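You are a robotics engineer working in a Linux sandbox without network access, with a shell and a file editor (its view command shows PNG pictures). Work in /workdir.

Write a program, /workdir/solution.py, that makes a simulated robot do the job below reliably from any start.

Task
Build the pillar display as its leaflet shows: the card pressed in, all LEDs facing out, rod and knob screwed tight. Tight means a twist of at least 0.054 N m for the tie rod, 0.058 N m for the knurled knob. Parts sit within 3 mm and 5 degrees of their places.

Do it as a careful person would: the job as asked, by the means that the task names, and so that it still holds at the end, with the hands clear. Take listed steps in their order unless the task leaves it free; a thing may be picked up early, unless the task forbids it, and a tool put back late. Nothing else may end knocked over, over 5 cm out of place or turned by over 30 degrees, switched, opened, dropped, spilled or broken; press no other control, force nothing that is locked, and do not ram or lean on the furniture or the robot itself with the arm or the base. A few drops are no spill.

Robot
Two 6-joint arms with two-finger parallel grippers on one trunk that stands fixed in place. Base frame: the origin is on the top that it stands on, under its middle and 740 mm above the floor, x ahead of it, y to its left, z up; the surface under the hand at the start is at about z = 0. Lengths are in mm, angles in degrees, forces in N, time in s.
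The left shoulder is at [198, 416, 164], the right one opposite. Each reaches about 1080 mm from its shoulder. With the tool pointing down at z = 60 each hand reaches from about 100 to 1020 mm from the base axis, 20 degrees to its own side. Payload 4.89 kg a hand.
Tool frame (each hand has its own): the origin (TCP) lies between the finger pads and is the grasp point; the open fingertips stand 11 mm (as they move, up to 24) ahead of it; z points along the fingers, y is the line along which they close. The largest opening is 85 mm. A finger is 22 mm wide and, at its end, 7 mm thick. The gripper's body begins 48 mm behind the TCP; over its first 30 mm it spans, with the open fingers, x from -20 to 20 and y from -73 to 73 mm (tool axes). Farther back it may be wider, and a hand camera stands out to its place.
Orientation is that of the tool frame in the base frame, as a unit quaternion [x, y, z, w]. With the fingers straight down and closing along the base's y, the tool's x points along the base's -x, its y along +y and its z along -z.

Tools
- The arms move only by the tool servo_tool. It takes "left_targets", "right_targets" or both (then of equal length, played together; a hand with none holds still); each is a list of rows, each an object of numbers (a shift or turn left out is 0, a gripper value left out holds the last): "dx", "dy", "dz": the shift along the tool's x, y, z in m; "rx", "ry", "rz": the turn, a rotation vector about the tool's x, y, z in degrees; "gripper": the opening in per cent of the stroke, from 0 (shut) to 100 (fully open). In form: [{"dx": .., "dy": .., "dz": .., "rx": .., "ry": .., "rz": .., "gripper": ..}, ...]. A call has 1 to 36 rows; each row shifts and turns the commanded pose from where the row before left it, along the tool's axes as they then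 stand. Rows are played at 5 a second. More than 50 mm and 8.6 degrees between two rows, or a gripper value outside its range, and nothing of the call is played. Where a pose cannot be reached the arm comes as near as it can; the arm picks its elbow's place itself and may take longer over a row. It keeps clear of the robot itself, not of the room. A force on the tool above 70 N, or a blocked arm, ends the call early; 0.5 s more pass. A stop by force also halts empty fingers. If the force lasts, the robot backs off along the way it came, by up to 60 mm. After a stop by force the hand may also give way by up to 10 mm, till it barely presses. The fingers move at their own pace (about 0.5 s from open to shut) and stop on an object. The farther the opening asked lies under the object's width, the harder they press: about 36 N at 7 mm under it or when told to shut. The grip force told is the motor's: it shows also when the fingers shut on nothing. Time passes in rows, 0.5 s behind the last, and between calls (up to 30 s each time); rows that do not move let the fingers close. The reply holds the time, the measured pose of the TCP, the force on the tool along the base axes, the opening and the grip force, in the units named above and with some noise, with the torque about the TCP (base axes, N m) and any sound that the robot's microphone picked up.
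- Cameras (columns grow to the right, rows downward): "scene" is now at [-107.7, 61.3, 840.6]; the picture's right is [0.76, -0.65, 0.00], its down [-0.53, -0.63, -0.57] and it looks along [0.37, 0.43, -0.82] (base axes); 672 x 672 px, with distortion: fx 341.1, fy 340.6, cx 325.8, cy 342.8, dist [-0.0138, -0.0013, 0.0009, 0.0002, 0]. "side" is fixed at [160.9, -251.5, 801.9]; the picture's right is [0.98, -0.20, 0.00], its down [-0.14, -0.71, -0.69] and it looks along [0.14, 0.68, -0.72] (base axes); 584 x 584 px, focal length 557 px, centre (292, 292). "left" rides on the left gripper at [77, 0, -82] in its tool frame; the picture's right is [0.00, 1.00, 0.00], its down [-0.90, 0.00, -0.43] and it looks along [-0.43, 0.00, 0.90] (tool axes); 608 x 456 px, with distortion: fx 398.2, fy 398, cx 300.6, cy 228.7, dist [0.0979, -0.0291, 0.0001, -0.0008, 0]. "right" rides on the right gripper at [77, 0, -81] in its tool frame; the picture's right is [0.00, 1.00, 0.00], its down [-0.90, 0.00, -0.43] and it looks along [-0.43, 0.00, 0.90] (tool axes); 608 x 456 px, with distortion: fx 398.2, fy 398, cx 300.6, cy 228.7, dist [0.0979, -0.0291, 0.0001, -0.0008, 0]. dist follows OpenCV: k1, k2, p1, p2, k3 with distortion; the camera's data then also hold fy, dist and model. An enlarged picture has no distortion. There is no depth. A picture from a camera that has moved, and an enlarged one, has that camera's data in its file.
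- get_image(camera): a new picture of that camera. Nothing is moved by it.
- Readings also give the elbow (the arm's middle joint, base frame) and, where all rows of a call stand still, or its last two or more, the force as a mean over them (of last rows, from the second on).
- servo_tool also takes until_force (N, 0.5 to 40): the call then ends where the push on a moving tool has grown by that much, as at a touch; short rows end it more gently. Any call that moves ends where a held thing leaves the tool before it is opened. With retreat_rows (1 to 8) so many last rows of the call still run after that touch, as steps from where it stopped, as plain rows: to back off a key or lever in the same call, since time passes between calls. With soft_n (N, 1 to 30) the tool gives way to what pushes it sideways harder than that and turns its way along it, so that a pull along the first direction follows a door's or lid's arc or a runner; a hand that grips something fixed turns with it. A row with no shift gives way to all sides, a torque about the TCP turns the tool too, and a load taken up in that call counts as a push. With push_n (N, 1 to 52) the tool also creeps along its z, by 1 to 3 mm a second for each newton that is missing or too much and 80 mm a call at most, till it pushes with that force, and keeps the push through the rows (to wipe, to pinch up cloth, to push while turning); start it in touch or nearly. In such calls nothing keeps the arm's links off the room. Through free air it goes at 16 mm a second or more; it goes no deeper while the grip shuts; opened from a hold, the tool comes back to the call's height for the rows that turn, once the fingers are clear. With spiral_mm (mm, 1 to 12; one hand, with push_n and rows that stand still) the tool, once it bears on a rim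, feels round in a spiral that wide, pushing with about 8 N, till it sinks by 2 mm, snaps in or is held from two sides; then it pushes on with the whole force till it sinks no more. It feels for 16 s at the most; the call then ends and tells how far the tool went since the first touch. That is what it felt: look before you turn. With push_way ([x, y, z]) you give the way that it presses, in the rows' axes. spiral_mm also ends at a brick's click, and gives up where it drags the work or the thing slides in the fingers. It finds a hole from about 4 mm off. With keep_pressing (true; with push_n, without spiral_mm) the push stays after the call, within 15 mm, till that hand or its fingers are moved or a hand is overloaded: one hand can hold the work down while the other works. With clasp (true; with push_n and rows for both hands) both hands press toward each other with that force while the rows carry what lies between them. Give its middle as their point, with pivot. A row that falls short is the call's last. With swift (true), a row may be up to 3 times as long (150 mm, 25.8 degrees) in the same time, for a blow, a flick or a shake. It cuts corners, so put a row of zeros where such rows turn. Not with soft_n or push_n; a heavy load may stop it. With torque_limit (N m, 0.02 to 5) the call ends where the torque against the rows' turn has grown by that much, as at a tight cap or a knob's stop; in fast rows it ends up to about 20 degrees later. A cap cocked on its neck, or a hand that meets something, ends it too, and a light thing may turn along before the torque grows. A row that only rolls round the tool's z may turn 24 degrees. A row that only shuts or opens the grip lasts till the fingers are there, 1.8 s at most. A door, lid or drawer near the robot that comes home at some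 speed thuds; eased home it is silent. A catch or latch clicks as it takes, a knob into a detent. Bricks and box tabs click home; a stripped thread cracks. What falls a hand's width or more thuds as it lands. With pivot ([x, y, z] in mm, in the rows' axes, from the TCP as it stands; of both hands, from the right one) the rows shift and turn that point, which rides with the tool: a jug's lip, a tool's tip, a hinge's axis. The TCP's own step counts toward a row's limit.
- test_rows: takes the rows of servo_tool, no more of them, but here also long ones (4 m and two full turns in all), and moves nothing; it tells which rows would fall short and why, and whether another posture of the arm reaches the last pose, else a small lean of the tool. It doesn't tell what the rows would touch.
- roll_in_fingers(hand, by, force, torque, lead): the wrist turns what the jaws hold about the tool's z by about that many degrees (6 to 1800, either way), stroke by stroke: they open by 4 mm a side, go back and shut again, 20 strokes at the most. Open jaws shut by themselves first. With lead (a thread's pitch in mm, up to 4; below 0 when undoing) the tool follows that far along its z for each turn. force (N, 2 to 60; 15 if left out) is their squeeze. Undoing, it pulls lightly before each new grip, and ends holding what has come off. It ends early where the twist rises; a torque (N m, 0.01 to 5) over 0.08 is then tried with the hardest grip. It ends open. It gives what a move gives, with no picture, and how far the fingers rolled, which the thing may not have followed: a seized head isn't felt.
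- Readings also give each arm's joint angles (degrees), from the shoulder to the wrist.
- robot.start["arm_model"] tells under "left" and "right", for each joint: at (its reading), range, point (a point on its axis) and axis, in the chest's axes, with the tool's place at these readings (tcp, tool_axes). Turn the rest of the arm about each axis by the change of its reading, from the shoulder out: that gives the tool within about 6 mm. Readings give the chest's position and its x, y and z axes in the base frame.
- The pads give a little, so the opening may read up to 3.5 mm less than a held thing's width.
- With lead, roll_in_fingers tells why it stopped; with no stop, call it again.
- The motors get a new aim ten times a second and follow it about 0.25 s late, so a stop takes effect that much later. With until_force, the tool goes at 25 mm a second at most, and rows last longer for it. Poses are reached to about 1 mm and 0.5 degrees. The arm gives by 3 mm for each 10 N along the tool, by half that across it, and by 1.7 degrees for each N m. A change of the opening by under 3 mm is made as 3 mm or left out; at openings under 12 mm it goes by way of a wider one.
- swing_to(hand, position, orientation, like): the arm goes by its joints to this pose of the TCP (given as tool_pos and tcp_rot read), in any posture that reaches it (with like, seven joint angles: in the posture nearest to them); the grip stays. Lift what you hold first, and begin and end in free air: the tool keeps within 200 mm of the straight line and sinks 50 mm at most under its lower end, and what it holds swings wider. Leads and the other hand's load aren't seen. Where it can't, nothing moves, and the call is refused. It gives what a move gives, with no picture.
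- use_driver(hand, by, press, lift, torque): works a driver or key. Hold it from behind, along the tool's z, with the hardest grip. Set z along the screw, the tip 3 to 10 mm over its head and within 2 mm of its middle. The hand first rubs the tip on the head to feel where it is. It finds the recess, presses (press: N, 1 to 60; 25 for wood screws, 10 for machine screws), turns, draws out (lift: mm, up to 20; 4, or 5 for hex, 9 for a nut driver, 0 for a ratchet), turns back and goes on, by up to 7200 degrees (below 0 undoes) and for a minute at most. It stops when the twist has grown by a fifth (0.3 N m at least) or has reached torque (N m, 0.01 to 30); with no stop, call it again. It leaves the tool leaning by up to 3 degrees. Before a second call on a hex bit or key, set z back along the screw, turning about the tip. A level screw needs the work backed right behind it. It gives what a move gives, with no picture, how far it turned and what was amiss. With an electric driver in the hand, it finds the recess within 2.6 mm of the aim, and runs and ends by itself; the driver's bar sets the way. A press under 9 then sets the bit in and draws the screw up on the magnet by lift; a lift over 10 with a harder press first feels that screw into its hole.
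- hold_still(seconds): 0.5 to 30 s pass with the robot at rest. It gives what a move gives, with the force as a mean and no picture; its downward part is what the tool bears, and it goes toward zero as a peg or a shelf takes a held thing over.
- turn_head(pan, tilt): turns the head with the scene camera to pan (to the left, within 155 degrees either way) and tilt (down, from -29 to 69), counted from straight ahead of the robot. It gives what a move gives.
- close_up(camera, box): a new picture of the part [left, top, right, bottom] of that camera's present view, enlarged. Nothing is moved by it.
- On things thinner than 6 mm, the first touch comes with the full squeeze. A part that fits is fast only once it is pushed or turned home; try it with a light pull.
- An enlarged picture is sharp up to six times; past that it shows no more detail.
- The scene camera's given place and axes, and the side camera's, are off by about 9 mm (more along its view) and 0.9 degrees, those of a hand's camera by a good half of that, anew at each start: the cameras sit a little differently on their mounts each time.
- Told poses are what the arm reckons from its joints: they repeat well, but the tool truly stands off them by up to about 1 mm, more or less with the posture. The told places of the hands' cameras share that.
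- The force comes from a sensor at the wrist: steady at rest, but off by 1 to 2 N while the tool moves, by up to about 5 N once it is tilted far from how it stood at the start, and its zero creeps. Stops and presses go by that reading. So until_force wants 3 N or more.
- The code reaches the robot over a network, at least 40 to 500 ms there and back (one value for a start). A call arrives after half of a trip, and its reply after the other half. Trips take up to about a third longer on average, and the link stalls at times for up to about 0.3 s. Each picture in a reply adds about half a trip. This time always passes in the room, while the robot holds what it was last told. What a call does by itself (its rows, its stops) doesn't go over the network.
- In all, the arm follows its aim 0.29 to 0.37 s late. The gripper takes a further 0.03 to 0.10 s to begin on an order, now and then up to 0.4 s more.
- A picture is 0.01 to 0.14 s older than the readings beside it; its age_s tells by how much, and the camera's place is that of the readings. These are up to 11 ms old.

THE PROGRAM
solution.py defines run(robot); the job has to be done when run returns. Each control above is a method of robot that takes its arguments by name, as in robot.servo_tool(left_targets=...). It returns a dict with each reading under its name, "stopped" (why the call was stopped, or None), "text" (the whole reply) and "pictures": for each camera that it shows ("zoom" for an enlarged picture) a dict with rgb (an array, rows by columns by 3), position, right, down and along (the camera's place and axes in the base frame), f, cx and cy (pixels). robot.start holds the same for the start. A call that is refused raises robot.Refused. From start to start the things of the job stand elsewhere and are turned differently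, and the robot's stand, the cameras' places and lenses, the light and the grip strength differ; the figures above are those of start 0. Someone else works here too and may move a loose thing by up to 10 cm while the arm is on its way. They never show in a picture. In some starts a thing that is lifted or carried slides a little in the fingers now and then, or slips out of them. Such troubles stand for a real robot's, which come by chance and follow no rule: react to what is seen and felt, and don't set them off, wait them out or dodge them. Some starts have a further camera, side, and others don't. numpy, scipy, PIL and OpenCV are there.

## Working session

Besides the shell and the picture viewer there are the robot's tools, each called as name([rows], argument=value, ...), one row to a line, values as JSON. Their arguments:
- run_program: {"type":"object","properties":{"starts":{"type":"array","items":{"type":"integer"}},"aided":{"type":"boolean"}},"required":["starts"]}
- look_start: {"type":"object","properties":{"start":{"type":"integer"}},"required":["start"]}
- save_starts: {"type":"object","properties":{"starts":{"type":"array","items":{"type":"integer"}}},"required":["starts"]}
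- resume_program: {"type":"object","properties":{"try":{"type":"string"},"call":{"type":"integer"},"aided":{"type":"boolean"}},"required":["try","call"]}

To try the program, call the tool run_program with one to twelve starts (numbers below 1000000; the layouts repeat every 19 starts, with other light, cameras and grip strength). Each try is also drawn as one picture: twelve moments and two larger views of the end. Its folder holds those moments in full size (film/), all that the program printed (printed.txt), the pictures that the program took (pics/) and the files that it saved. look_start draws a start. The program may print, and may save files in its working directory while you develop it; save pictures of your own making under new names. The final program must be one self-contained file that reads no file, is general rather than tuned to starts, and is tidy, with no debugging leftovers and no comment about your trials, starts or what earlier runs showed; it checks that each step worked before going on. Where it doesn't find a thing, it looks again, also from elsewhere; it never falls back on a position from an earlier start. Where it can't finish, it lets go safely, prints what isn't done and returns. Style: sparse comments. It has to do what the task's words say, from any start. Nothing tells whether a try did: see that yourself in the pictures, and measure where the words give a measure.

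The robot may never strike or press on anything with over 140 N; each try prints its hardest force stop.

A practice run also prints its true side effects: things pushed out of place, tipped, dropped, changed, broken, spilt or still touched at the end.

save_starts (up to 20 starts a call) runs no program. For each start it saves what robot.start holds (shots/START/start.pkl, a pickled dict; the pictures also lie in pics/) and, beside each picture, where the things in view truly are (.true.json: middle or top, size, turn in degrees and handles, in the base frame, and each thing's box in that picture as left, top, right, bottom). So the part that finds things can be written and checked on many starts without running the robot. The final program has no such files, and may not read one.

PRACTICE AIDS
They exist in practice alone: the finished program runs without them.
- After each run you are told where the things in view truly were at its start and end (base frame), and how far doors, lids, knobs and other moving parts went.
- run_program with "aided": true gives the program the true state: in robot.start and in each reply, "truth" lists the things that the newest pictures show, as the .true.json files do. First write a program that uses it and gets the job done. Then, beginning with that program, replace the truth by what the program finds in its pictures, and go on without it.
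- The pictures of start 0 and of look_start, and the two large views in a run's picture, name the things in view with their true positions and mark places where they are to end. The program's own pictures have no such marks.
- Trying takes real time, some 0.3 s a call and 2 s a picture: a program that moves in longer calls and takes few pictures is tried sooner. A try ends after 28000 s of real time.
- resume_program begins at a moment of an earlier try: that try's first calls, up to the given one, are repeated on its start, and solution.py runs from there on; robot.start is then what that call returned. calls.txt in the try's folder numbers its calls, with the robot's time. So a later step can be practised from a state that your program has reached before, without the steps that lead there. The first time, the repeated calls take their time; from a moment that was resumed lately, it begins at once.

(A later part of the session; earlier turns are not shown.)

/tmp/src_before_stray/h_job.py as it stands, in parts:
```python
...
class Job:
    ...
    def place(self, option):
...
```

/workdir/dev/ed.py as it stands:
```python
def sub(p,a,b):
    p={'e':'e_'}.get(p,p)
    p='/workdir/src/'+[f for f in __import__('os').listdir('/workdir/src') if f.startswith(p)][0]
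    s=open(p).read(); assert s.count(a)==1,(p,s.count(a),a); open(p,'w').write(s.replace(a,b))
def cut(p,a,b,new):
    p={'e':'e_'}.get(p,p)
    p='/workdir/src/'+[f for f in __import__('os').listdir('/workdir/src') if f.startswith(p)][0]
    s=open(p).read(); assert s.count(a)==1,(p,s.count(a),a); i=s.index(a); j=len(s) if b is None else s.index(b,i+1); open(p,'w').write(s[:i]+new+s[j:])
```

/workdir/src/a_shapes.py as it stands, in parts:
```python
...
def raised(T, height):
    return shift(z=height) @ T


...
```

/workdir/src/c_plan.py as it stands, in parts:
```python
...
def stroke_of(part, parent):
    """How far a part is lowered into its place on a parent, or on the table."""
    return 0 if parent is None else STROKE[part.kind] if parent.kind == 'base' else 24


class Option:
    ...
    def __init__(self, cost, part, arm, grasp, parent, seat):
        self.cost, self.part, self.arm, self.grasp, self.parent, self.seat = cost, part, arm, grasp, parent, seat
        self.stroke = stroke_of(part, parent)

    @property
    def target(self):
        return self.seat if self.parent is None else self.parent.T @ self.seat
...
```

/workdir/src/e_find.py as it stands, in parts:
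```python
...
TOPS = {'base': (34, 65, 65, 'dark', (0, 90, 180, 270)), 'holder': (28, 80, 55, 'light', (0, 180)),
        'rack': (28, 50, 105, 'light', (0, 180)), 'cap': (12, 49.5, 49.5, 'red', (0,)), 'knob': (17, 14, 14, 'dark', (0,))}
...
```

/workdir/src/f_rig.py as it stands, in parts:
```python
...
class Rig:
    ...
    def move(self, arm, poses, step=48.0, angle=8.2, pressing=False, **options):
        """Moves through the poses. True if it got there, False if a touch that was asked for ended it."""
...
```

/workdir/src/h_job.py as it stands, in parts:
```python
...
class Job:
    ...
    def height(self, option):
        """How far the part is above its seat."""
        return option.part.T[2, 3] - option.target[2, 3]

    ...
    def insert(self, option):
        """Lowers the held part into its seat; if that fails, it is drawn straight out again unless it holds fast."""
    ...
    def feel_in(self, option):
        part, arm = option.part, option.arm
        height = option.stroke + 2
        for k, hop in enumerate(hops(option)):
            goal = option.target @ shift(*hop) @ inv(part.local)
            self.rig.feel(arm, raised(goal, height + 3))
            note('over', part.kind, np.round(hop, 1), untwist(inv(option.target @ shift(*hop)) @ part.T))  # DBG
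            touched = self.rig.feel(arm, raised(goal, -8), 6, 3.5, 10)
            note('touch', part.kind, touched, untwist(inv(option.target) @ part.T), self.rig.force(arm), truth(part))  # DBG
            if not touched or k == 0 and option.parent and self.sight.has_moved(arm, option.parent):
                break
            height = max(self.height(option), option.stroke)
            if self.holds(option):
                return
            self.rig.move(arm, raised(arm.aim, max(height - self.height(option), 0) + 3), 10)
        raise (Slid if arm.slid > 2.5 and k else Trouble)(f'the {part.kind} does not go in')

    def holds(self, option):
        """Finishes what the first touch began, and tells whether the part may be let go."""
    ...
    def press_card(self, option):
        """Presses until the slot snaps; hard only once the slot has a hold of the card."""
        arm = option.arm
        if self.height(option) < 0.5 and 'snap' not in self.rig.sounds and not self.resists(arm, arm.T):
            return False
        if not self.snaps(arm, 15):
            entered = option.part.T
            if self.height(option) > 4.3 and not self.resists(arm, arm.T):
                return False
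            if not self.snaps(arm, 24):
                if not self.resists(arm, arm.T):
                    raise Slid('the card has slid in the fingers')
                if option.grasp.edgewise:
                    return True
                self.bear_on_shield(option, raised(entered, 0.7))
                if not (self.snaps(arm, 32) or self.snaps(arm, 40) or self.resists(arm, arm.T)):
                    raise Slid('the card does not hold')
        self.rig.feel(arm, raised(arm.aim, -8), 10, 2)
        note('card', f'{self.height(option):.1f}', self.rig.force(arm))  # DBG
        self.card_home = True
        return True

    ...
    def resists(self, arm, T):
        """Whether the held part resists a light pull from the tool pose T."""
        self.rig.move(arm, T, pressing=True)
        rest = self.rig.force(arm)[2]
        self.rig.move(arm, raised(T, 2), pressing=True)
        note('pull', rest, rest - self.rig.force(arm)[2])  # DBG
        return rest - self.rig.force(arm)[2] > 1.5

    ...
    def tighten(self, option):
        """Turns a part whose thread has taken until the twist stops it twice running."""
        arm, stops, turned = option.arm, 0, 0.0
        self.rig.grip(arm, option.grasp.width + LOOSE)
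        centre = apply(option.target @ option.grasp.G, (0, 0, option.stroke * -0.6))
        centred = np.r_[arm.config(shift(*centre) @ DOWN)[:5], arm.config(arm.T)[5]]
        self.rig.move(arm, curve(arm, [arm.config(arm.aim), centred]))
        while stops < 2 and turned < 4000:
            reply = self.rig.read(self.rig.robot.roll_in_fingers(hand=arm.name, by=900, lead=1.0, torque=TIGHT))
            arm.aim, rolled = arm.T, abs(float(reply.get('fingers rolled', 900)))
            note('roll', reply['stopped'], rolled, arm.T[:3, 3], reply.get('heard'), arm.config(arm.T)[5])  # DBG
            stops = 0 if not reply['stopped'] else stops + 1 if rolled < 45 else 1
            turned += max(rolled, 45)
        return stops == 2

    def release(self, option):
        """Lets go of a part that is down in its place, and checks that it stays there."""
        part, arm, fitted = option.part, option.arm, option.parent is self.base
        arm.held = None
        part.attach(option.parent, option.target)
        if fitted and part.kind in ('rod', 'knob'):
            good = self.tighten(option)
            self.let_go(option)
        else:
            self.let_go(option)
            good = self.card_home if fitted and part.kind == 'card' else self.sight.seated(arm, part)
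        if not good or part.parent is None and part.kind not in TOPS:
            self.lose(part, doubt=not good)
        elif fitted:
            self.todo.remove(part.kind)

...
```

```bash
cd /workdir; for d in runs/03[0-9]* runs/04* runs/05*; do [ -f $d/log.txt ] && grep -E "^[0-9]+ (touch card|card|pull|shield|choose rod|trouble the card|INJECT slide card)" $d/log.txt | awk -v d=${d#runs/} 'BEGIN{printf "%s:",d} /choose rod/{exit} /touch card/{gsub(/[][]/," ");printf " | T%s",$7;next} $2=="card"&&NF>7{printf " %sN:%s%s",$3,$4,($5=="None"?"":"*");next} $2=="card"&&$3+0>10{printf " %sN:%s%s",$3,$4,($5=="None"?"":"*");next} $2=="pull"{printf " p%.1f",$4;next} $2=="card"{next} {printf " <%s>",$2} END{print ""}'; done | cut -c1-260; sed -n 175,236p src/a_shapes.py
```

```text
030_start0: | T0.92 15N:0.0 p7.0
030_start12: | T6.57 15N:6.7 | T2.37 15N:0.2*
030_start15: | T1.13 15N:-1.1*
030_start9: | T1.11 15N:-0.8*
032_start38: | T3.57 15N:-0.6*
032_start39: | T4.7 15N:-0.4*
032_start40: | T3.47 15N:-0.3*
032_start41: | T6.93 <trouble> | T12.17 <trouble> | T-0.28 <trouble> | T-1.97 | T-2.78 | T1.89 15N:0.1*
032_start42:
032_start43: | T4.34 15N:-0.4*
034_start45:
034_start47:
034_start51:
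034_start52:
035_start44: <INJECT> <trouble> | T1.8 | T3.8 15N:0.7*
035_start48: <INJECT> | T4.21 15N:0.4*
036_start49:
036_start54:
036_start55:
036_start56:
037_start49:
037_start54:
037_start55:
037_start56: | T5.65 15N:5.7 | T6.08 15N:6.0 | T6.07 15N:6.1 | T6.48 15N:6.5 | T5.37 15N:2.0 25N:-0.8*
038_start58: | T1.8 15N:0.3*
038_start64: | T4.03 15N:2.9 25N:-1.0*
038_start68: | T0.45 15N:-0.8 p5.7
038_start70: | T1.69 15N:-0.7* -0.7N:[*
038_start71: | T0.49 15N:-1.4*
038_start73: | T5.42 15N:5.4 25N:4.6
038_start74: | T0.58 15N:-1.0*
038_start75: | T5.84 15N:5.8 | T6.64 15N:6.5 | T5.89 15N:5.8 | T4.85 15N:3.3 25N:-1.8*
039_start64: | T4.58 8N:4.6 | T5.37 8N:5.4 | T5.67 8N:5.5 | T5.48 8N:5.3 | T5.27 8N:5.0 | T4.38 8N:4.3 <shield> 32N:3.5 40N:2.9 | T3.89 8N:3.9 <shield> 32N:2.9 40N:2.1 | T8.28 8N:7.0 | T7.79 8N:7.9 | T0.49 8N:0.5 <shield> 32N:-2.6 p4.6
039_start73: | T5.56 8N:5.6 | T5.76 8N:5.8 | T1.86 8N:0.8 <shield> 32N:-3.6*
039_start75: | T6.23 8N:6.2 | T6.63 8N:6.5 | T3.82 8N:3.5 <shield> 32N:-1.2*
040_start58: | T2.65 15N:-0.3*
040_start64: | T2.89 15N:-0.8*
040_start68: | T1.61 15N:-0.1*
040_start71: | T1.22 15N:0.2*
040_start73: | T5.64 15N:6.0 p0.5 | T5.33 15N:5.8 p0.5 | T1.13 15N:-1.0*
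040_start78: | T1.53 15N:-0.3*
040_start79:
040_start80:
040_start81: | T3.17 15N:-0.6*
041_start71:
042_start71:
042_start78:
042_start80:
042_start96:
042_start98:
043_start58: | T7.75 15N:7.9 p1.2 | T7.46 15N:7.6 p1.0 | T7.32 15N:7.2 p0.9 | T6.95 15N:7.2 p0.4 | T-1.03 15N:-0.7 24N:-0.8 p1.4 <trouble> | T7.55 15N:7.4 p0.1 | T7.7 15N:7.5 p0.6 | T7.5 15N:7.3 p0.3 | T7.33 15N:7.1 p0.7 | T0.09 15N:-1.0 24N:-1.0 p1.5 <trouble
043_start68: <trouble> | T0.06
043_start71: | T-0.81 <trouble> | T2.87 15N:0.2*
043_start78: | T0.41 | T3.79 15N:4.1 24N:4.0 p2.4 <shield> 32N:1.7 40N:-3.5*
043_start79: | T0.05 | T3.24 15N:0.1*
043_start80: | T-0.13 | T5.24 15N:5.0 p0.9 | T6.81 15N:6.6 p0.5 | T6.27 15N:6.2 p1.6 24N:6.5 p1.8 <shield> <trouble> | T2.87 15N:-0.3*
044_start100: | T2.9 15N:-0.2*
044_start101: | T1.89 15N:0.3*
044_start102: | T1.58 15N:-0.6*
044_start103: | T2.53 15N:-0.6*
044_start104: | T1.93 15N:-0.6*
045_start58: <INJECT> <trouble> | T1.16 | T1.09 15N:-0.5*
045_start68: | T1.26 15N:-0.4*
045_start71: | T0.04 | T6.66 15N:6.5 p0.7 | T4. 15N:0.5*
045_start78: <trouble> <trouble> <trouble> <trouble> <trouble> <trouble> <trouble> <trouble> <trouble> <trouble> <trouble> <trouble> <trouble> <trouble> <trouble> <trouble>
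045_start79: | T2.76 15N:-0.5*
048_start78:
049_start78: <trouble> <trouble> <trouble> <trouble> <trouble> <trouble> <trouble> <trouble> <trouble> <trouble> <trouble> <trouble> | T1.57 15N:-0.7*
050_start105: | T5.22 15N:5.4 p0.3 | T4.72 15N:5.2 p0.3 | T4.42 15N:4.9 24N:2.6 p0.7 <trouble> | T17.55 | T21.95 | T10.61 | T-0.6 p0.8 | T-0.95 p0.6 | T-0.8 p0.6 | T5.97 15N:5.7 p1.1 | T-1.31 p1.0 | T5.99 15N:5.4 p0.0 | T-1.31 p1.0 | T-1.21 p0.6 | T-1.71 p0.4 
050_start106: | T1.47 15N:-0.6*
050_start107: | T0.97 15N:-0.8*
050_start108: | T1.93 15N:-0.8*
050_start109: | T1.26 15N:-0.7*
class Thing:
    """A thing that lies on the table (no parent) or rides on another thing or in a hand."""

    def __init__(self, kind, local, parent=None):
        self.kind, self.local, self.parent = kind, local, parent
        self.shape = SHAPES[kind]
        self.home = None if parent is None else (parent, local)
        self.views, self.sunk = [], 0  # for a part that went astray: the pictures that show it, and how deep it may stick

    @property
    def T(self):
        return self.local if self.parent is None else self.parent.T @ self.local

    def attach(self, parent, T):
        self.parent = parent
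        self.local = T if parent is None else inv(parent.T) @ T

    @property
    def astray(self):
        return self.parent is None and bool(self.views)

    @property
    def upright(self):
        return self.T[2, 2] > 0.85

    @property
    def solid(self):
        return self.T, self.shape.boxes

    def corners(self):
        return apply(self.T, lattice(*self.shape.bounds.T))

    def drawn(self, G, distance):
        """The tool's pose in a grasp G, drawn back along an upright part, or else upward along the pads."""
        y = (self.T @ G)[:3, 1]
        return shift(*distance * (self.T[:3, 2] if self.upright else (UP - y[2] * y) / (1 - y[2] ** 2))) @ self.T @ G


def end_for_end(part):
    return shift(z=part.shape.height) @ turn(y=180)


def lying(part):
    """The poses in which a part lies flat on the table, with its middle over the origin."""
    low, high = part.shape.bounds
    return [shift(z=high[1]) @ turn(x=90) @ turn(z=a) @ shift(z=-high[2] / 2)
            for a in range(0, 360, 90 if high[0] == high[1] else 180)]


def misfit(part, T):
    """How far a part's outermost points are from where they would be at pose T."""
    points = lattice(*part.shape.bounds.T) * ((0, 0, 1) if part.shape.rounds else 1)
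    return norm(apply(part.T, points) - apply(T, points)).max()


def laid_flat(part, T):
    """The pose nearest to T in which a part lies flat on the table."""
    place = flat(*apply(T, (0, 0, part.shape.height / 2))[:2], math.degrees(math.atan2(T[0, 2], -T[1, 2])))
    return min((place @ rest for rest in lying(part)), key=lambda rest: gap(rest, T)[1])


def stock(holder, rack):
```

```bash
cd /workdir; python3 - <<'E'
import sys; sys.path.insert(0,'dev')
from ed import *
sub('h','''            if self.holds(option):
                return
            self.rig.move(arm, raised(arm.aim, max(height''','''            if self.holds(option):
                return
            option.rim = min(option.rim, self.height(option))
            self.rig.move(arm, raised(arm.aim, max(height''')
sub('h',"if self.height(option) > 4.3 and not self.resists(arm, arm.T):","if self.height(option) > max(option.rim - 1.2, 2) and not self.resists(arm, arm.T):")
sub('c','''        self.stroke = stroke_of(part, parent)

''','''        self.stroke = stroke_of(part, parent)
        self.rim = self.stroke - 1  # the least height at which the part has stood beside its seat

''')
sub('h',"if not good or part.parent is None and part.kind not in TOPS:","if not good or not fitted and part.kind not in TOPS and (part.parent is None or part.kind == 'card'):")
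E
python3 dev/chk.py 050 | sed -n '/start106/,$p'; grep -c leant runs/050*/trace.txt
```

```text
== 050_start106
123 room [44.56 -6.26] [0. 0.]
148 slide rack [44.56 -6.26] [47.8 -5.3]
226 hand rod 2 [0.3 -0.7 -19.9 -0. -0.6 -0. ] #21
226 trouble the rod has slid in the fingers
253 trouble the rod stands otherwise than it was thought to
253 room [14.88 -1.9 ] [0. 0.]
276 slide rack [14.88 -1.9 ] [16.4 -1.4]
282 trouble no arm can bring the rod to the base
307 hand rod 2 [-1.3 1.2 0.5 0.6 0.6 0. ] #35
679 over module [0. 0.] [-0.3 -0.3 125.6 0. 0.1 -0.2]
772 hand module 2 [1.8 -0. -3.0 -0. -0.8 -0. ] #89
822 slide rack [-64.2 6.7] [-66.2 5.4]
906 trouble the left arm has no free path
906 choose knob left 3.5 None [479. 306. 0.] 28 20
939 trouble spread 16.71657068436654 -0.1856093473086835
rolls [900, 900, 193, 1, 890, 900, 228, 1] locates 0 hops 4 end 1155 roll the twist at the wrist rose to
== 050_start107
128 room [14.97 -0.97] [0. 0.]
152 slide rack [14.97 -0.97] [17. -0.5]
620 over module [0. 0.] [0.3 -0.2 126.3 -0. -0.0 0.1]
709 hand module 2 [-0.5 -0. 1.3 0. 0.2 0. ] #72
719 hand module 2 [0.7 -0. -1.5 0. -0.3 -0. ] #75
794 trouble the cap stands otherwise than it was thought to
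830 choose knob left 5.5 None [465. 744. 0.] 28 20
909 look base 0.47 n=201 s=0.54 #102
926 pull 0.48 0.16999999999999998
935 over knob [1.8 0. ] [-0.7 0.1 13.0 -0.0 -0.0 -0.1 ]
rolls [890, 900, 199, 0, 890, 900, 234, 0] locates 0 hops 5 end 1125 roll the twist at the wrist rose to
== 050_start108
102 trouble the rack stands otherwise than it was thought to
176 hand rod 2 [1.2 1.2 0.4 0.6 -0.6 -0. ] #18
536 hand module 2 [0.8 -0.0 1.4 0. -0.7 0. ] #54
547 over module [0. 0.] [0.5 -0.7 125.7 -0.2 0.0 0.0]
771 pin knob 0.0 [-1.5 -0.4 -0.0 0.0 -0.0 0. ] n=156 s=0.0 #91
774 look knob 0.04 n=130 s=0.00 #92
777 trouble the knob has to be looked at again
rolls [900, 900, 191, 1, 900, 858, 145, 38] locates 1 hops 7 end 996 roll the twist at the wrist rose to 
== 050_start109
118 trouble the rack stands otherwise than it was thought to
586 over module [0. 0.] [-0.2 -0.5 125.6 -0.1 -0.0 -0.0]
625 hand module 2 [-0.9 -0. 2.0 0. 0.3 -0. ] #61
811 trouble the knob stands otherwise than it was thought to
852 pull 0.24 0.10999999999999999
860 over knob [1.8 0. ] [-0.6 0.0 12.3 0.0 0.3 0.2]
872 pull 0.16 -0.07999999999999999
892 pull -0.01 -0.04
rolls [900, 900, 203, 1, 900, 900, 204, 0] locates 0 hops 7 end 1084 roll the twist at the wrist rose to
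runs/050_start105/trace.txt:0
runs/050_start106/trace.txt:0
runs/050_start107/trace.txt:0
runs/050_start108/trace.txt:0
runs/050_start109/trace.txt:0
```

```bash
cd /workdir; grep " roll \| turned \| pull \| touch knob" runs/050_start108/log.txt | cut -c1-200; grep -i "roll_in" runs/050_start108/calls.txt | cut -c1-300; grep " roll \| turned \| pull \| touch knob" runs/050_start109/log.txt | cut -c1-200 | tail -16; cat runs/050_start108/printed.txt
```

```text
195 turned 6.4 [-4.8  -1.09  1.25]
198 pull -1.61 4.92
262 roll None 900.0 [209.6 120.5 146.7] None -2.379990149348634
323 roll None 900.0 [210.3 120.1 143.3] None -2.3765138406032924
355 roll the twist at the wrist rose to the torque asked for 191.0 [209.6 120.3 141.9] None 0.2105078957220721
367 roll the twist at the wrist rose to the torque asked for 1.0 [209.3 120.6 141.9] None 0.10933645486209018
809 touch knob True [ 0.46 -0.19  7.2   0.07  0.04  0.12] [ 1.  -0.3  1.3] 
814 turned 6.8 [0.07 0.07 3.43]
817 pull 0.79 6.2700000000000005
884 roll None 900.0 [210.3 120.2 201.6] None -2.3762461805239754
955 roll the twist at the wrist rose to the torque asked for 858.0 [209.7 119.9 198.6] None -1.2692668570349426
981 roll the twist at the wrist rose to the torque asked for 145.0 [209.9 120.  198.4] None 0.08192270156385742
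996 roll the twist at the wrist rose to the torque asked for 38.0 [210.2 119.9 198.4] None 0.06148339256318359
101 262.3 s roll_in_fingers
102 322.7 s roll_in_fingers
103 354.9 s roll_in_fingers
104 367.0 s roll_in_fingers
350 883.5 s roll_in_fingers
351 955.0 s roll_in_fingers
352 980.9 s roll_in_fingers
353 995.5 s roll_in_fingers
843 touch knob True [-0.41 -0.09  9.   -0.06 -0.21 -0.35] [0.6 0.5 1.2] 
849 turned 8.3 [0.32 0.4  0.38]
852 pull 0.24 0.10999999999999999
863 touch knob True [ 1.24 -0.36  9.6   0.04  0.36  0.27] [0.5 0.2 1.4] 
868 turned 9.8 [-0.89  0.25  3.4 ]
872 pull 0.16 -0.07999999999999999
883 touch knob True [-1.48 -0.18  9.5   0.04 -0.25  0.02] [ 0.4 -0.1  1. ] 
889 turned 8.2 [0.3  0.33 0.12]
892 pull -0.01 -0.04
903 touch knob True [-0.07  1.24  6.   -0.26  0.23  0.27] [ 1.1 -0.3  1.1] 
909 turned 5.8 [-0.39  6.71  4.2 ]
912 pull 1.69 5.199999999999999
976 roll None 900.0 [218.2  65.1 203.9] None -2.6484689101424834
1039 roll None 900.0 [218.5  65.1 200.4] None -2.6605153384928966
1072 roll the twist at the wrist rose to the torque asked for 204.0 [218.1  64.9 199.9] None -0.48938577966091973
1084 roll the twist at the wrist rose to the torque asked for 0.0 [218.1  64.9 200.1] None -0.4906984793726126
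Trying again: the rack stands otherwise than it was thought to.
Trying again: the knob has to be looked at again.
The pillar display is built.
```

```bash
cd /workdir; for d in runs/03[0-9]* runs/04* runs/05*; do [ -f $d/log.txt ] && grep -E "^[0-9]+ (roll|choose rod|choose knob|turned)" $d/log.txt | awk -v d=${d#runs/} 'BEGIN{printf "%s:",d} $2=="choose"{next} $2=="turned"{h=$3;n=1;next} {if(n){printf "  |h%s",h;n=0}; if($3=="None"){printf " %d",$4}else{for(i=3;i<=NF;i++) if($i ~ /^[0-9.]+$/){printf " %d%s",$i,($4=="twist"?"*":"?");break}}} END{print ""}'; done | grep "|" | cut -c1-160
```

```text
030_start12:  |h5.6 900 900 192* 1*  |h5.3 900 900 170* 0*
030_start15:  |h5.8 900 900 201* 0*  |h6.1 900 900 57* 179* 0*
030_start9:  |h8.9 900 900 294* 0*  |h5.3 890 900 226* 0*
032_start38:  |h5.7 900 900 204* 1*  |h4.2 900 900 229* 1*
032_start40:  |h5.4 890 900 200* 1*  |h5.2 900 900 211* 1*
032_start41:  |h5.5 900 900 205* 0*
032_start43:  |h6.0 900 900 191* 1*  |h6.8 900 900 236* 0*
035_start44:  |h5.4 900 900 182* 1*  |h4.8 900 900 210* 1*
035_start48:  |h5.9 900 900 202* 1*  |h4.2 900 900 181* 0*
038_start58:  |h5.7 900 900 191* 0*
038_start64:  |h6.3 900 900 192* 1*  |h6.5 880 900 131* 0*
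038_start68:  |h6.2 900 900 192* 1*
038_start70:  |h6.2 900 900 196* 0*  |h6.0 900 900 209* 0*
038_start71:  |h8.1 900 900 199* 0*  |h6.8 890 900 236* 0*
038_start74:  |h5.8 900 900 182* 1*  |h7.9 880 900 234* 1*
038_start75:  |h5.8 900 900 201* 1*  |h5.4 900 900 169* 0*
040_start58:  |h6.0 900 900 196* 0*
040_start64:  |h6.2 900 900 192* 1*  |h5.6 900 900 215* 1*
040_start68:  |h6.4 890 900 202* 1*  |h6.2 890 900 233* 1*
040_start71:  |h7.0 900 900 199* 0*
040_start73:  |h6.6 890 900 199* 0*  |h6.2 890 900 224* 0*
040_start78:  |h5.0 900 900 155* 1*
040_start81:  |h6.0 900 900 191* 1*  |h6.2 900 900 212* 0*
043_start68:  |h6.1 890 900 202* 1*
043_start71:  |h6.1 900 900 199* 0*
043_start78:  |h6.2 900 900 192* 1*
043_start80:  |h6.4 900 900 156* 1*
044_start100:  |h6.2 900 900 192* 1*  |h6.6 900 900 238* 1*
044_start101:  |h5.9 900 900 203* 1*  |h6.3 900 900 175* 9*
044_start102:  |h6.0 900 900 196* 0*  |h5.3 900 900 235* 0*
044_start103:  |h5.2 900 900 191* 1*  |h5.0 900 900 202* 1*
044_start104:  |h6.0 890 900 201* 1*  |h5.9 890 900 226* 0*
045_start58:  |h6.1 900 900 191* 0*  |h6.3 900 900 210* 0*
045_start68:  |h6.9 900 900 192* 1*  |h5.9 890 900 207* 1*
045_start71:  |h5.9 900 900 199* 0*  |h7.0 900 900 250* 0*
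045_start79:  |h6.5 900 900 182* 1*  |h5.0 900 900 213* 1*
049_start78:  |h5.8 900 900 192* 1*  |h5.1 890 900 233* 0*
050_start105:  |h6.5 900 900 209* 1*  |h4.1 900 900 203* 1*
050_start106:  |h6.6 900 900 193* 1*  |h5.6 890 900 228* 1*
050_start107:  |h6.2 890 900 199* 0*  |h6.1 890 900 234* 0*
050_start108:  |h6.4 900 900 191* 1*  |h6.8 900 858* 145* 38*
050_start109:  |h6.8 900 900 203* 1*  |h5.8 900 900 204* 0*
```

```bash
cd /workdir; python3 - <<'E'
import sys; sys.path.insert(0,'dev')
from ed import *
sub('h',"stops + 1 if rolled < 45 else 1","stops + 1 if rolled < 12 else 1")
sub('h','"""Turns a part whose thread has taken until the twist stops it twice running."""','"""Turns a part whose thread has taken until the twist stops it twice at the same place."""')
E
sed -n 1,117p src/a_shapes.py; sed -n 147,160p src/a_shapes.py; sed -n 243,260p src/a_shapes.py; cat src/b_arm.py
```

```text
"""Builds the pillar display: card, tie rod, four posts, four LED modules, cap and knob.

Lengths are in mm and angles in degrees; poses are 4 x 4 matrices.
"""
import itertools
import math
from contextlib import suppress
from functools import lru_cache

import cv2
import numpy as np
from scipy.optimize import least_squares
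from scipy.sparse.csgraph import dijkstra
from scipy.spatial.transform import Rotation

UP = np.array([0.0, 0.0, 1.0])


class Trouble(Exception):
    """A step did not work."""


# ---------------------------------------------------------------- poses

def shift(x=0.0, y=0.0, z=0.0):
    T = np.eye(4)
    T[:3, 3] = x, y, z
    return T


def turn(x=0.0, y=0.0, z=0.0):
    T = np.eye(4)
    T[:3, :3] = Rotation.from_rotvec([x, y, z], degrees=True).as_matrix()
    return T


def flat(x, y, yaw, z=0.0):
    return shift(x, y, z) @ turn(z=yaw)


def twist(v):
    return shift(*v[:3]) @ turn(*v[3:6])


def untwist(T):
    return np.r_[T[:3, 3], Rotation.from_matrix(T[:3, :3]).as_rotvec(degrees=True)]


def apply(T, points):
    return np.asarray(points, float) @ T[:3, :3].T + T[:3, 3]


def yaw_of(T):
    return math.degrees(math.atan2(T[1, 0], T[0, 0]))


def norm(v):
    return np.linalg.norm(v, axis=-1)


def unit(v):
    return v / np.maximum(norm(v), 1e-9)[..., None]


def lattice(xs, ys, zs):
    return np.array(list(itertools.product(xs, ys, zs)), float)


def raised(T, height):
    return shift(z=height) @ T


def gap(A, B):
    """Distance and angle between two poses."""
    v = untwist(inv(A) @ B)
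    return norm(v[:3]), norm(v[3:])


def blend(A, B, f):
    v = untwist(inv(A) @ B)
    return A @ twist(f * v)


inv = np.linalg.inv
DOWN = turn(y=180)


# ---------------------------------------------------------------- the kit

def box(hx, hy, z0, z1, x=0.0, y=0.0):
    return np.array([[x - hx, y - hy, z0], [x + hx, y + hy, z1]], float)


def outline(hx, hy, z, x=0.0, y=0.0):
    c = [(x + i * hx, y + j * hy, z) for i, j in ((-1, -1), (1, -1), (1, 1), (-1, 1))]
    return [(c[k], c[(k + 1) % 4]) for k in range(4)]


def uprights(hx, hy, z0, z1, x=0.0, y=0.0):
    return [((x + i * hx, y + j * hy, z0), (x + i * hx, y + j * hy, z1)) for i in (-1, 1) for j in (-1, 1)]


def circle(r, z, x=0.0, y=0.0, n=16):
    c = [(x + r * math.cos(a), y + r * math.sin(a), z) for a in np.linspace(0, 2 * math.pi, n + 1)]
    return list(zip(c, c[1:]))


def cross(z, outer, groove, core):
    """The section of a corner post."""
    quarter = [(core, groove), (outer, groove), (outer, outer), (groove, outer), (groove, core)]
    c = [tuple(p) for a in range(0, 360, 90) for p in apply(flat(0, 0, a, z), np.c_[quarter, np.zeros(5)])]
    return list(zip(c, c[1:] + c[:1]))


def slab(hx, hy, z0, z1, y=0.0):
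    return outline(hx, hy, z0, y=y) + uprights(hx, hy, z0, z1, y=y) + outline(hx, hy, z1, y=y)

        [box(7.5, 7.5, 0, 141)],
        edges=uprights(7.5, 7.5, 2, 139) + cross(141, 6.65, 3, 3.55) + cross(1.4, 7.5, 2.1, 3.55)),
    'module': Shape(
        [box(29.4, 2.5, 0, 120, y=-4), box(33, 1.5, 1.3, 118.7), box(24.5, 2.5, 2, 118, y=4)],
        edges=slab(29.4, 2.5, 0, 120, y=-4) + slab(33, 1.5, 1.3, 118.7)[:8] + outline(32.4, 0.8, 120)[1::2]
        + slab(24.5, 2.5, 2, 118, y=4)),
    'cap': Shape(
        [box(49.5, 49.5, 0, 12), box(17, 17, 12, 26)],
        edges=slab(49.5, 49.5, 0, 12) + outline(17, 17, 26) + circle(3.4, 26, n=8)),
    'knob': Shape(rounds=[(13.6, 0, 17)], rough=0.6),
}

SEATS = {
    'card': [shift(0, 17, 35.5)],
def box_distances(points, T, boxes):
    """Signed distance from each point to the nearest of the boxes at pose T."""
    p = (points - T[:3, 3]) @ T[:3, :3]
    best = np.inf
    for low, high in boxes:
        d = np.abs(p - (low + high) / 2) - (high - low) / 2
        best = np.minimum(best, norm(np.maximum(d, 0)) + np.minimum(d.max(-1), 0))
    return best


def fill(low, high, largest):
    """Balls (x, y, z, radius) that fill a box."""
    low, high = np.minimum(low, high), np.maximum(low, high)
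    r = min((high - low).min() / 2, largest)
    axes = [np.linspace(a + r, b - r, math.ceil((b - a - 2 * r) / (1.5 * r) - 1e-6) + 1) for a, b in zip(low, high)]
    return np.array([(*p, r) for p in itertools.product(*axes)])


# ---------------------------------------------------------------- the arms

PAD = 12.0  # a grasp's point lies this far ahead of the TCP
SAG = 24.0  # how far a part may slide in the fingers and still be held
HOVER = SAG + 8
OVERHEAD = 190.0  # above everything on the table
MAST = np.array([(0, 0, 35, 62), (45, 0, 100, 45), (-55, 0, 100, 45)]
                + [(13 - 0.2 * z, 0, z, 40) for z in range(140, 800, 50)] + [(-140, 0, 860, 100)], float)


def fingertip(opening):
    """How far the fingers' ends are ahead of the TCP."""
    return math.sqrt(57 ** 2 - (opening / 2 - 5) ** 2) - 32.5


def finger_boxes(opening):
    half, tip = opening / 2, fingertip(opening)
    one = [((-11, half, tip - 7), (11, half + 7, tip)), ((-11, half, tip - 38), (11, half + 14, tip - 6)),
           ((-14, half + 2, tip - 58), (14, half + 32, tip - 40)), ((-18, 20, -84), (18, 65 + opening / 8, -56)),
           ((-18, half / 2 + 8, -58), (18, half / 2 + 48, tip - 58))]
    one = np.array(one, float)
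    return np.sort(np.concatenate([one, one * (1, -1, 1)]), axis=1)


def hand_balls(opening, known={}):
    """The gripper and its camera as balls in the tool frame, margins included."""
    key = round(opening)
    if key not in known:
        balls = [fill(low, high, 5 if high[2] > -30 else 10) for low, high in finger_boxes(key)]
        balls = np.concatenate(balls) + (0, 0, 0, 1)
        body = [(0, 0, -74, 28), (0, 22, -74, 27), (0, -22, -74, 27), (0, 0, -115, 44), (0, 0, -155, 46),
                (83, 0, -96, 26), (55, 0, -112, 22), (-44, 0, -102, 31)]
        known[key] = np.concatenate([balls, body])
    return known[key]


def part_balls(shape, T, sag=SAG):
    """A part held at pose T in the tool frame as balls, with the room that it takes if it slides down."""
    low, high = shape.bounds
    balls = fill(np.minimum(low, -6) * (1, 1, 0) - sag * UP, np.maximum(high, 6), 9)
    return np.c_[apply(T, balls[:, :3]), balls[:, 3]]


def carried(T, balls):
    """Balls given in the tool frame, at poses T."""
    points = np.einsum('nij,kj->nki', T[:, :3, :3], balls[:, :3]) + T[:, None, :3, 3]
    return np.concatenate([points, np.broadcast_to(balls[:, 3:], points.shape[:2] + (1,))], -1)


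class Arm:
    """A UR5e in its elbow-up posture.

    A config is (heading, reach and height of the wrist, pitch, lean, roll), angles in radians.
    """
    UPPER, FORE, SHOULDER, ASIDE, WRIST, TOOL = 425.0, 392.0, 164.0, 134.0, 100.0, 242.0
    HOUSING = ((70, 64), (115, 72), (147, 77))  # the shoulder as balls along its axis

    def __init__(self, name, foot):
        self.name, self.foot = name, np.array([foot[0], foot[1], 0.0])
        self.side = -1.0 if name == 'left' else 1.0
        self.column = np.array([(*foot[:2], z, r) for z, r in ((15, 80), (80, 66), (160, 66), (195, 62))])
        self.T, self.aim = np.eye(4), np.eye(4)
        self.opening, self.shut = 85.0, False
        self.held, self.gripped, self.slid = None, 0.0, 0.0
        self.eye, self.calibrated = np.eye(4), False

    def axes(self, heading, pitch):
        zero = np.zeros_like(heading)
        ahead = np.stack([np.cos(heading), np.sin(heading), zero], -1)
        left = np.stack([-np.sin(heading), np.cos(heading), zero], -1)
        c, s = np.cos(pitch)[..., None], np.sin(pitch)[..., None]
        return ahead, left, c * ahead - s * UP, -s * ahead - c * UP

    def config(self, T):
        x, z = T[..., :3, 0], T[..., :3, 2]
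        w = T[..., :3, 3] - self.TOOL * z - self.foot
        reach = np.sqrt(np.maximum(w[..., 0] ** 2 + w[..., 1] ** 2 - self.ASIDE ** 2, 0))
        heading = np.arctan2(w[..., 1], w[..., 0]) - self.side * np.arctan2(self.ASIDE, reach)
        heading = (heading + math.pi) % (2 * math.pi) - math.pi
        ahead, left, _, _ = self.axes(heading, heading)
        pitch = np.arctan2(-(z * ahead).sum(-1), -z[..., 2])
        link = self.axes(heading, pitch)[2]
        lean = np.arcsin(np.clip((z * left).sum(-1), -1, 1))
        roll = np.arctan2((x * np.cross(z, link)).sum(-1), -(x * link).sum(-1))
        return np.stack([heading, reach, w[..., 2], pitch, lean, roll], -1)

    def pose(self, c):
        heading, reach, height, pitch, lean, roll = np.moveaxis(c, -1, 0)
        ahead, left, link, down = self.axes(heading, pitch)
        z = np.cos(lean)[..., None] * down + np.sin(lean)[..., None] * left
        x = np.sin(roll)[..., None] * np.cross(z, link) - np.cos(roll)[..., None] * link
        T = np.zeros(heading.shape + (4, 4))
        T[..., :3, 0], T[..., :3, 1], T[..., :3, 2], T[..., 3, 3] = x, np.cross(z, x), z, 1
        T[..., :3, 3] = (self.foot + reach[..., None] * ahead + self.side * self.ASIDE * left
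                         + height[..., None] * UP + self.TOOL * z)
        return T

    def links(self, T):
        """For poses T: the room left to the joints' limits, and the links as balls."""
        heading, reach, height, pitch, lean, roll = np.moveaxis(self.config(T), -1, 0)
        ahead, left, link, _ = self.axes(heading, pitch)
        inward = self.side * left
        a, h = reach - self.WRIST * np.cos(pitch), height + self.WRIST * np.sin(pitch) - self.SHOULDER
        span = np.maximum(np.hypot(a, h), 40)
        lift = np.arctan2(a, h) - np.arccos(
            np.clip((span ** 2 + self.UPPER ** 2 - self.FORE ** 2) / (2 * span * self.UPPER), -1, 1))
        room = np.minimum.reduce([
            span - 162, 800 - span, reach - 50, 3 * (166 - np.degrees(np.abs(heading))),
            3 * (168 - np.degrees(np.abs(roll))), 3 * (np.degrees(lift) + 88), 3 * (66 - np.degrees(np.abs(lean)))])
        shoulder = self.foot + self.SHOULDER * UP
        elbow = shoulder + self.UPPER * (np.sin(lift)[:, None] * ahead + np.cos(lift)[:, None] * UP)
        wrist = shoulder + a[:, None] * ahead + h[:, None] * UP
        hand, z = T[:, :3, 3] - self.TOOL * T[:, :3, 2], T[:, :3, 2]
        balls = [(shoulder + s * inward, r) for s, r in self.HOUSING]
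        balls += [(shoulder + f * (elbow - shoulder) + 138 * inward, 60) for f in np.linspace(0.1, 0.9, 7)]
        balls += [(elbow + s * inward, 72) for s in (7, 80, 150)]
        balls += [(elbow + f * (wrist - elbow) + 7 * inward, 54) for f in np.linspace(0.15, 0.9, 6)]
        balls += [(wrist + s * inward, 54) for s in (-15, 60, 130)]
        balls += [(wrist + self.ASIDE * inward - 25 * link, 54), (hand - 50 * link, 54),
                  (hand - 20 * z, 54), (hand + 45 * z, 50)]
        return room, np.stack([np.c_[p, np.full(len(p), r)] for p, r in balls], 1)

    def body(self, T, opening):
        """The hand as a few large balls, with the margin that the robot keeps to itself."""
        hand = [(0, 0, -80, 44), (0, 0, -120, 54), (83, 0, -96, 35), (-44, 0, -102, 41)]
        for s in (-1, 1):
            hand += [(0, s * (opening / 2 + 7), 8, 29), (0, s * (opening / 2 + 18), -28, 32),
                     (0, s * (50 + opening / 8), -62, 34)]
        return carried(T, np.array(hand))

    def bulk(self, T):
        """The whole arm as large balls, with what it holds."""
        balls = [self.links(T)[1], self.body(T, 85)]
        if self.held:
            *half, top = self.held.shape.bounds[1]
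            axis = apply(self.held.local, lattice((0,), (0,), np.linspace(0, top, 4)))
            balls.append(carried(T, np.c_[axis, np.full(4, norm(half) + 10)]))
        return np.concatenate(balls, 1)

    def collar_gaps(self, balls):
        """For each pose, the least gap between the balls and the wide part of the first joint, just over the table."""
        d = np.stack([norm(balls[..., :2] - self.foot[:2]) - 99, np.abs(balls[..., 2] - 77) - 39], -1)
        return (norm(np.maximum(d, 0)) + np.minimum(d.max(-1), 0) - balls[..., 3]).min(1)


def ball_gaps(a, b):
    """The least gap between balls a (poses, balls, 4) and balls b, for each pose."""
    d = norm(a[:, :, None, :3] - b[..., None, :, :3]) - a[:, :, None, 3] - b[..., None, :, 3]
    return d.min((1, 2))


def walls(ends):
    far, left, right = ends
    return [(np.eye(4), np.array([b], float)) for b in (
        [(far - 10, -3000, 0), (3000, 3000, 3000)], [(-3000, left + 20, 0), (3000, 3000, 3000)],
        [(-3000, -3000, 0), (3000, right - 20, 3000)])]


class World:
    """What stands where, and how much room an arm has among it."""

    def __init__(self, arms):
        self.arms, self.things, self.fixed, self.margin = arms, [], [], 0.0
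        self.shunned = {arm: [] for arm in arms}  # poses that an arm has failed to get to

    def other(self, arm):
        return self.arms[arm is self.arms[0]]

    def fence(self, leaflet, ends):
        """Takes in the walls, the leaflet and whatever stands beyond the kit on either side."""
        ys = [t.T[1, 3] for t in self.things] + [leaflet[1, 3]]
        spans = [(-228, 228), (-3000, min(ys) - leaflet[1, 3] - 260), (max(ys) - leaflet[1, 3] + 260, 3000)]
        self.fixed = [(leaflet @ turn(y=35), np.array([[(0, a, -10), (60, b, 40)], [(-14, a, 40), (60, b, 345)]]))
                      for a, b in spans]
        self.fixed += [(leaflet, np.array([[(120, a, 0), (200, b, 170)]], float)) for a, b in spans[:1]]
        self.fixed += [(np.eye(4), np.array([b], float)) for b in (
            [(150, -3000, 0), (3000, min(ys) - 200, 75)], [(150, max(ys) + 200, 0), (3000, 3000, 75)])]
        self.fixed += walls(ends)

    def on(self, parent, kind=None):
        return [t for t in self.things if t.parent is parent and kind in (None, t.kind)]

    def solids(self, ignore=()):
        loose = [t for t in self.things if not isinstance(t.parent, Arm) and t not in ignore]
        return [t.solid for t in loose] + self.fixed

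    def ball_room(self, balls, ignore=(), cap=40.0):
        room = np.minimum((balls[..., 2] - balls[..., 3]).min(-1) + 1, cap)
        for T, boxes in self.solids(ignore):
            corners = apply(T, lattice(*zip(boxes[:, 0].min(0), boxes[:, 1].max(0))))
            reach = balls[..., 3:] + cap
            near = ((balls[..., :3] > corners.min(0) - reach) & (balls[..., :3] < corners.max(0) + reach)).all(-1)
            if near.any():
                picked = balls[near]
                np.minimum.at(room, np.nonzero(near)[0], box_distances(picked[:, :3], T, boxes) - picked[:, 3])
        return room

    def room(self, arm, poses, opening, ignore=(), load=None):
        """The least free distance at each pose; below zero it is out of reach or touches something."""
        T = np.array(poses).reshape(-1, 4, 4)
        room, links = arm.links(T)
        whole = np.concatenate([links, arm.body(T, opening)], 1)
        columns = np.concatenate([a.column for a in self.arms])
        room = np.minimum.reduce([
            room, ball_gaps(whole[:, 22:], links[:, :3]) + 2, ball_gaps(whole[:, 22:], links[:, 3:10]) + 6,
            ball_gaps(arm.body(T, 85), links[:, 13:20]) - 4, ball_gaps(whole[:, 13:], columns),
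            ball_gaps(whole[:, 3:], MAST)]) - self.margin
        live = room > -5
        if live.any():
            hand = hand_balls(opening) if load is None else np.concatenate([hand_balls(opening), load])
            hand = carried(T[live], hand)
            room[live] = np.minimum.reduce([room[live], self.ball_room(links[live], ignore),
                                            self.ball_room(hand, ignore, 20.0),
                                            *(a.collar_gaps(hand) for a in self.arms)])
            if load is not None:
                robot = np.concatenate([links[live, :10], np.tile(arm.column, (live.sum(), 1, 1))], 1)
                room[live] = np.minimum(room[live], ball_gaps(hand[:, -len(load):], robot) - 4)
        return room

    def swing(self, arm, ignore=()):
        """The headings that the arm can turn to before its shoulder sweeps into something."""
        now = arm.config(arm.T)[0]
        headings = now + np.radians(np.arange(-200, 201))
        inward = arm.side * arm.axes(headings, headings)[1]
        balls = [np.c_[arm.foot + arm.SHOULDER * UP + s * inward, np.full(len(inward), r)] for s, r in arm.HOUSING]
        room = self.ball_room(np.stack(balls, 1), ignore) - self.margin / 2
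        tight = room < min(room[200], 1) - 0.01
        above, below = np.nonzero(tight[200:])[0], np.nonzero(tight[200::-1])[0]
        return (headings[201 - below[0]] if len(below) else -math.pi,
                headings[199 + above[0]] if len(above) else math.pi)
```

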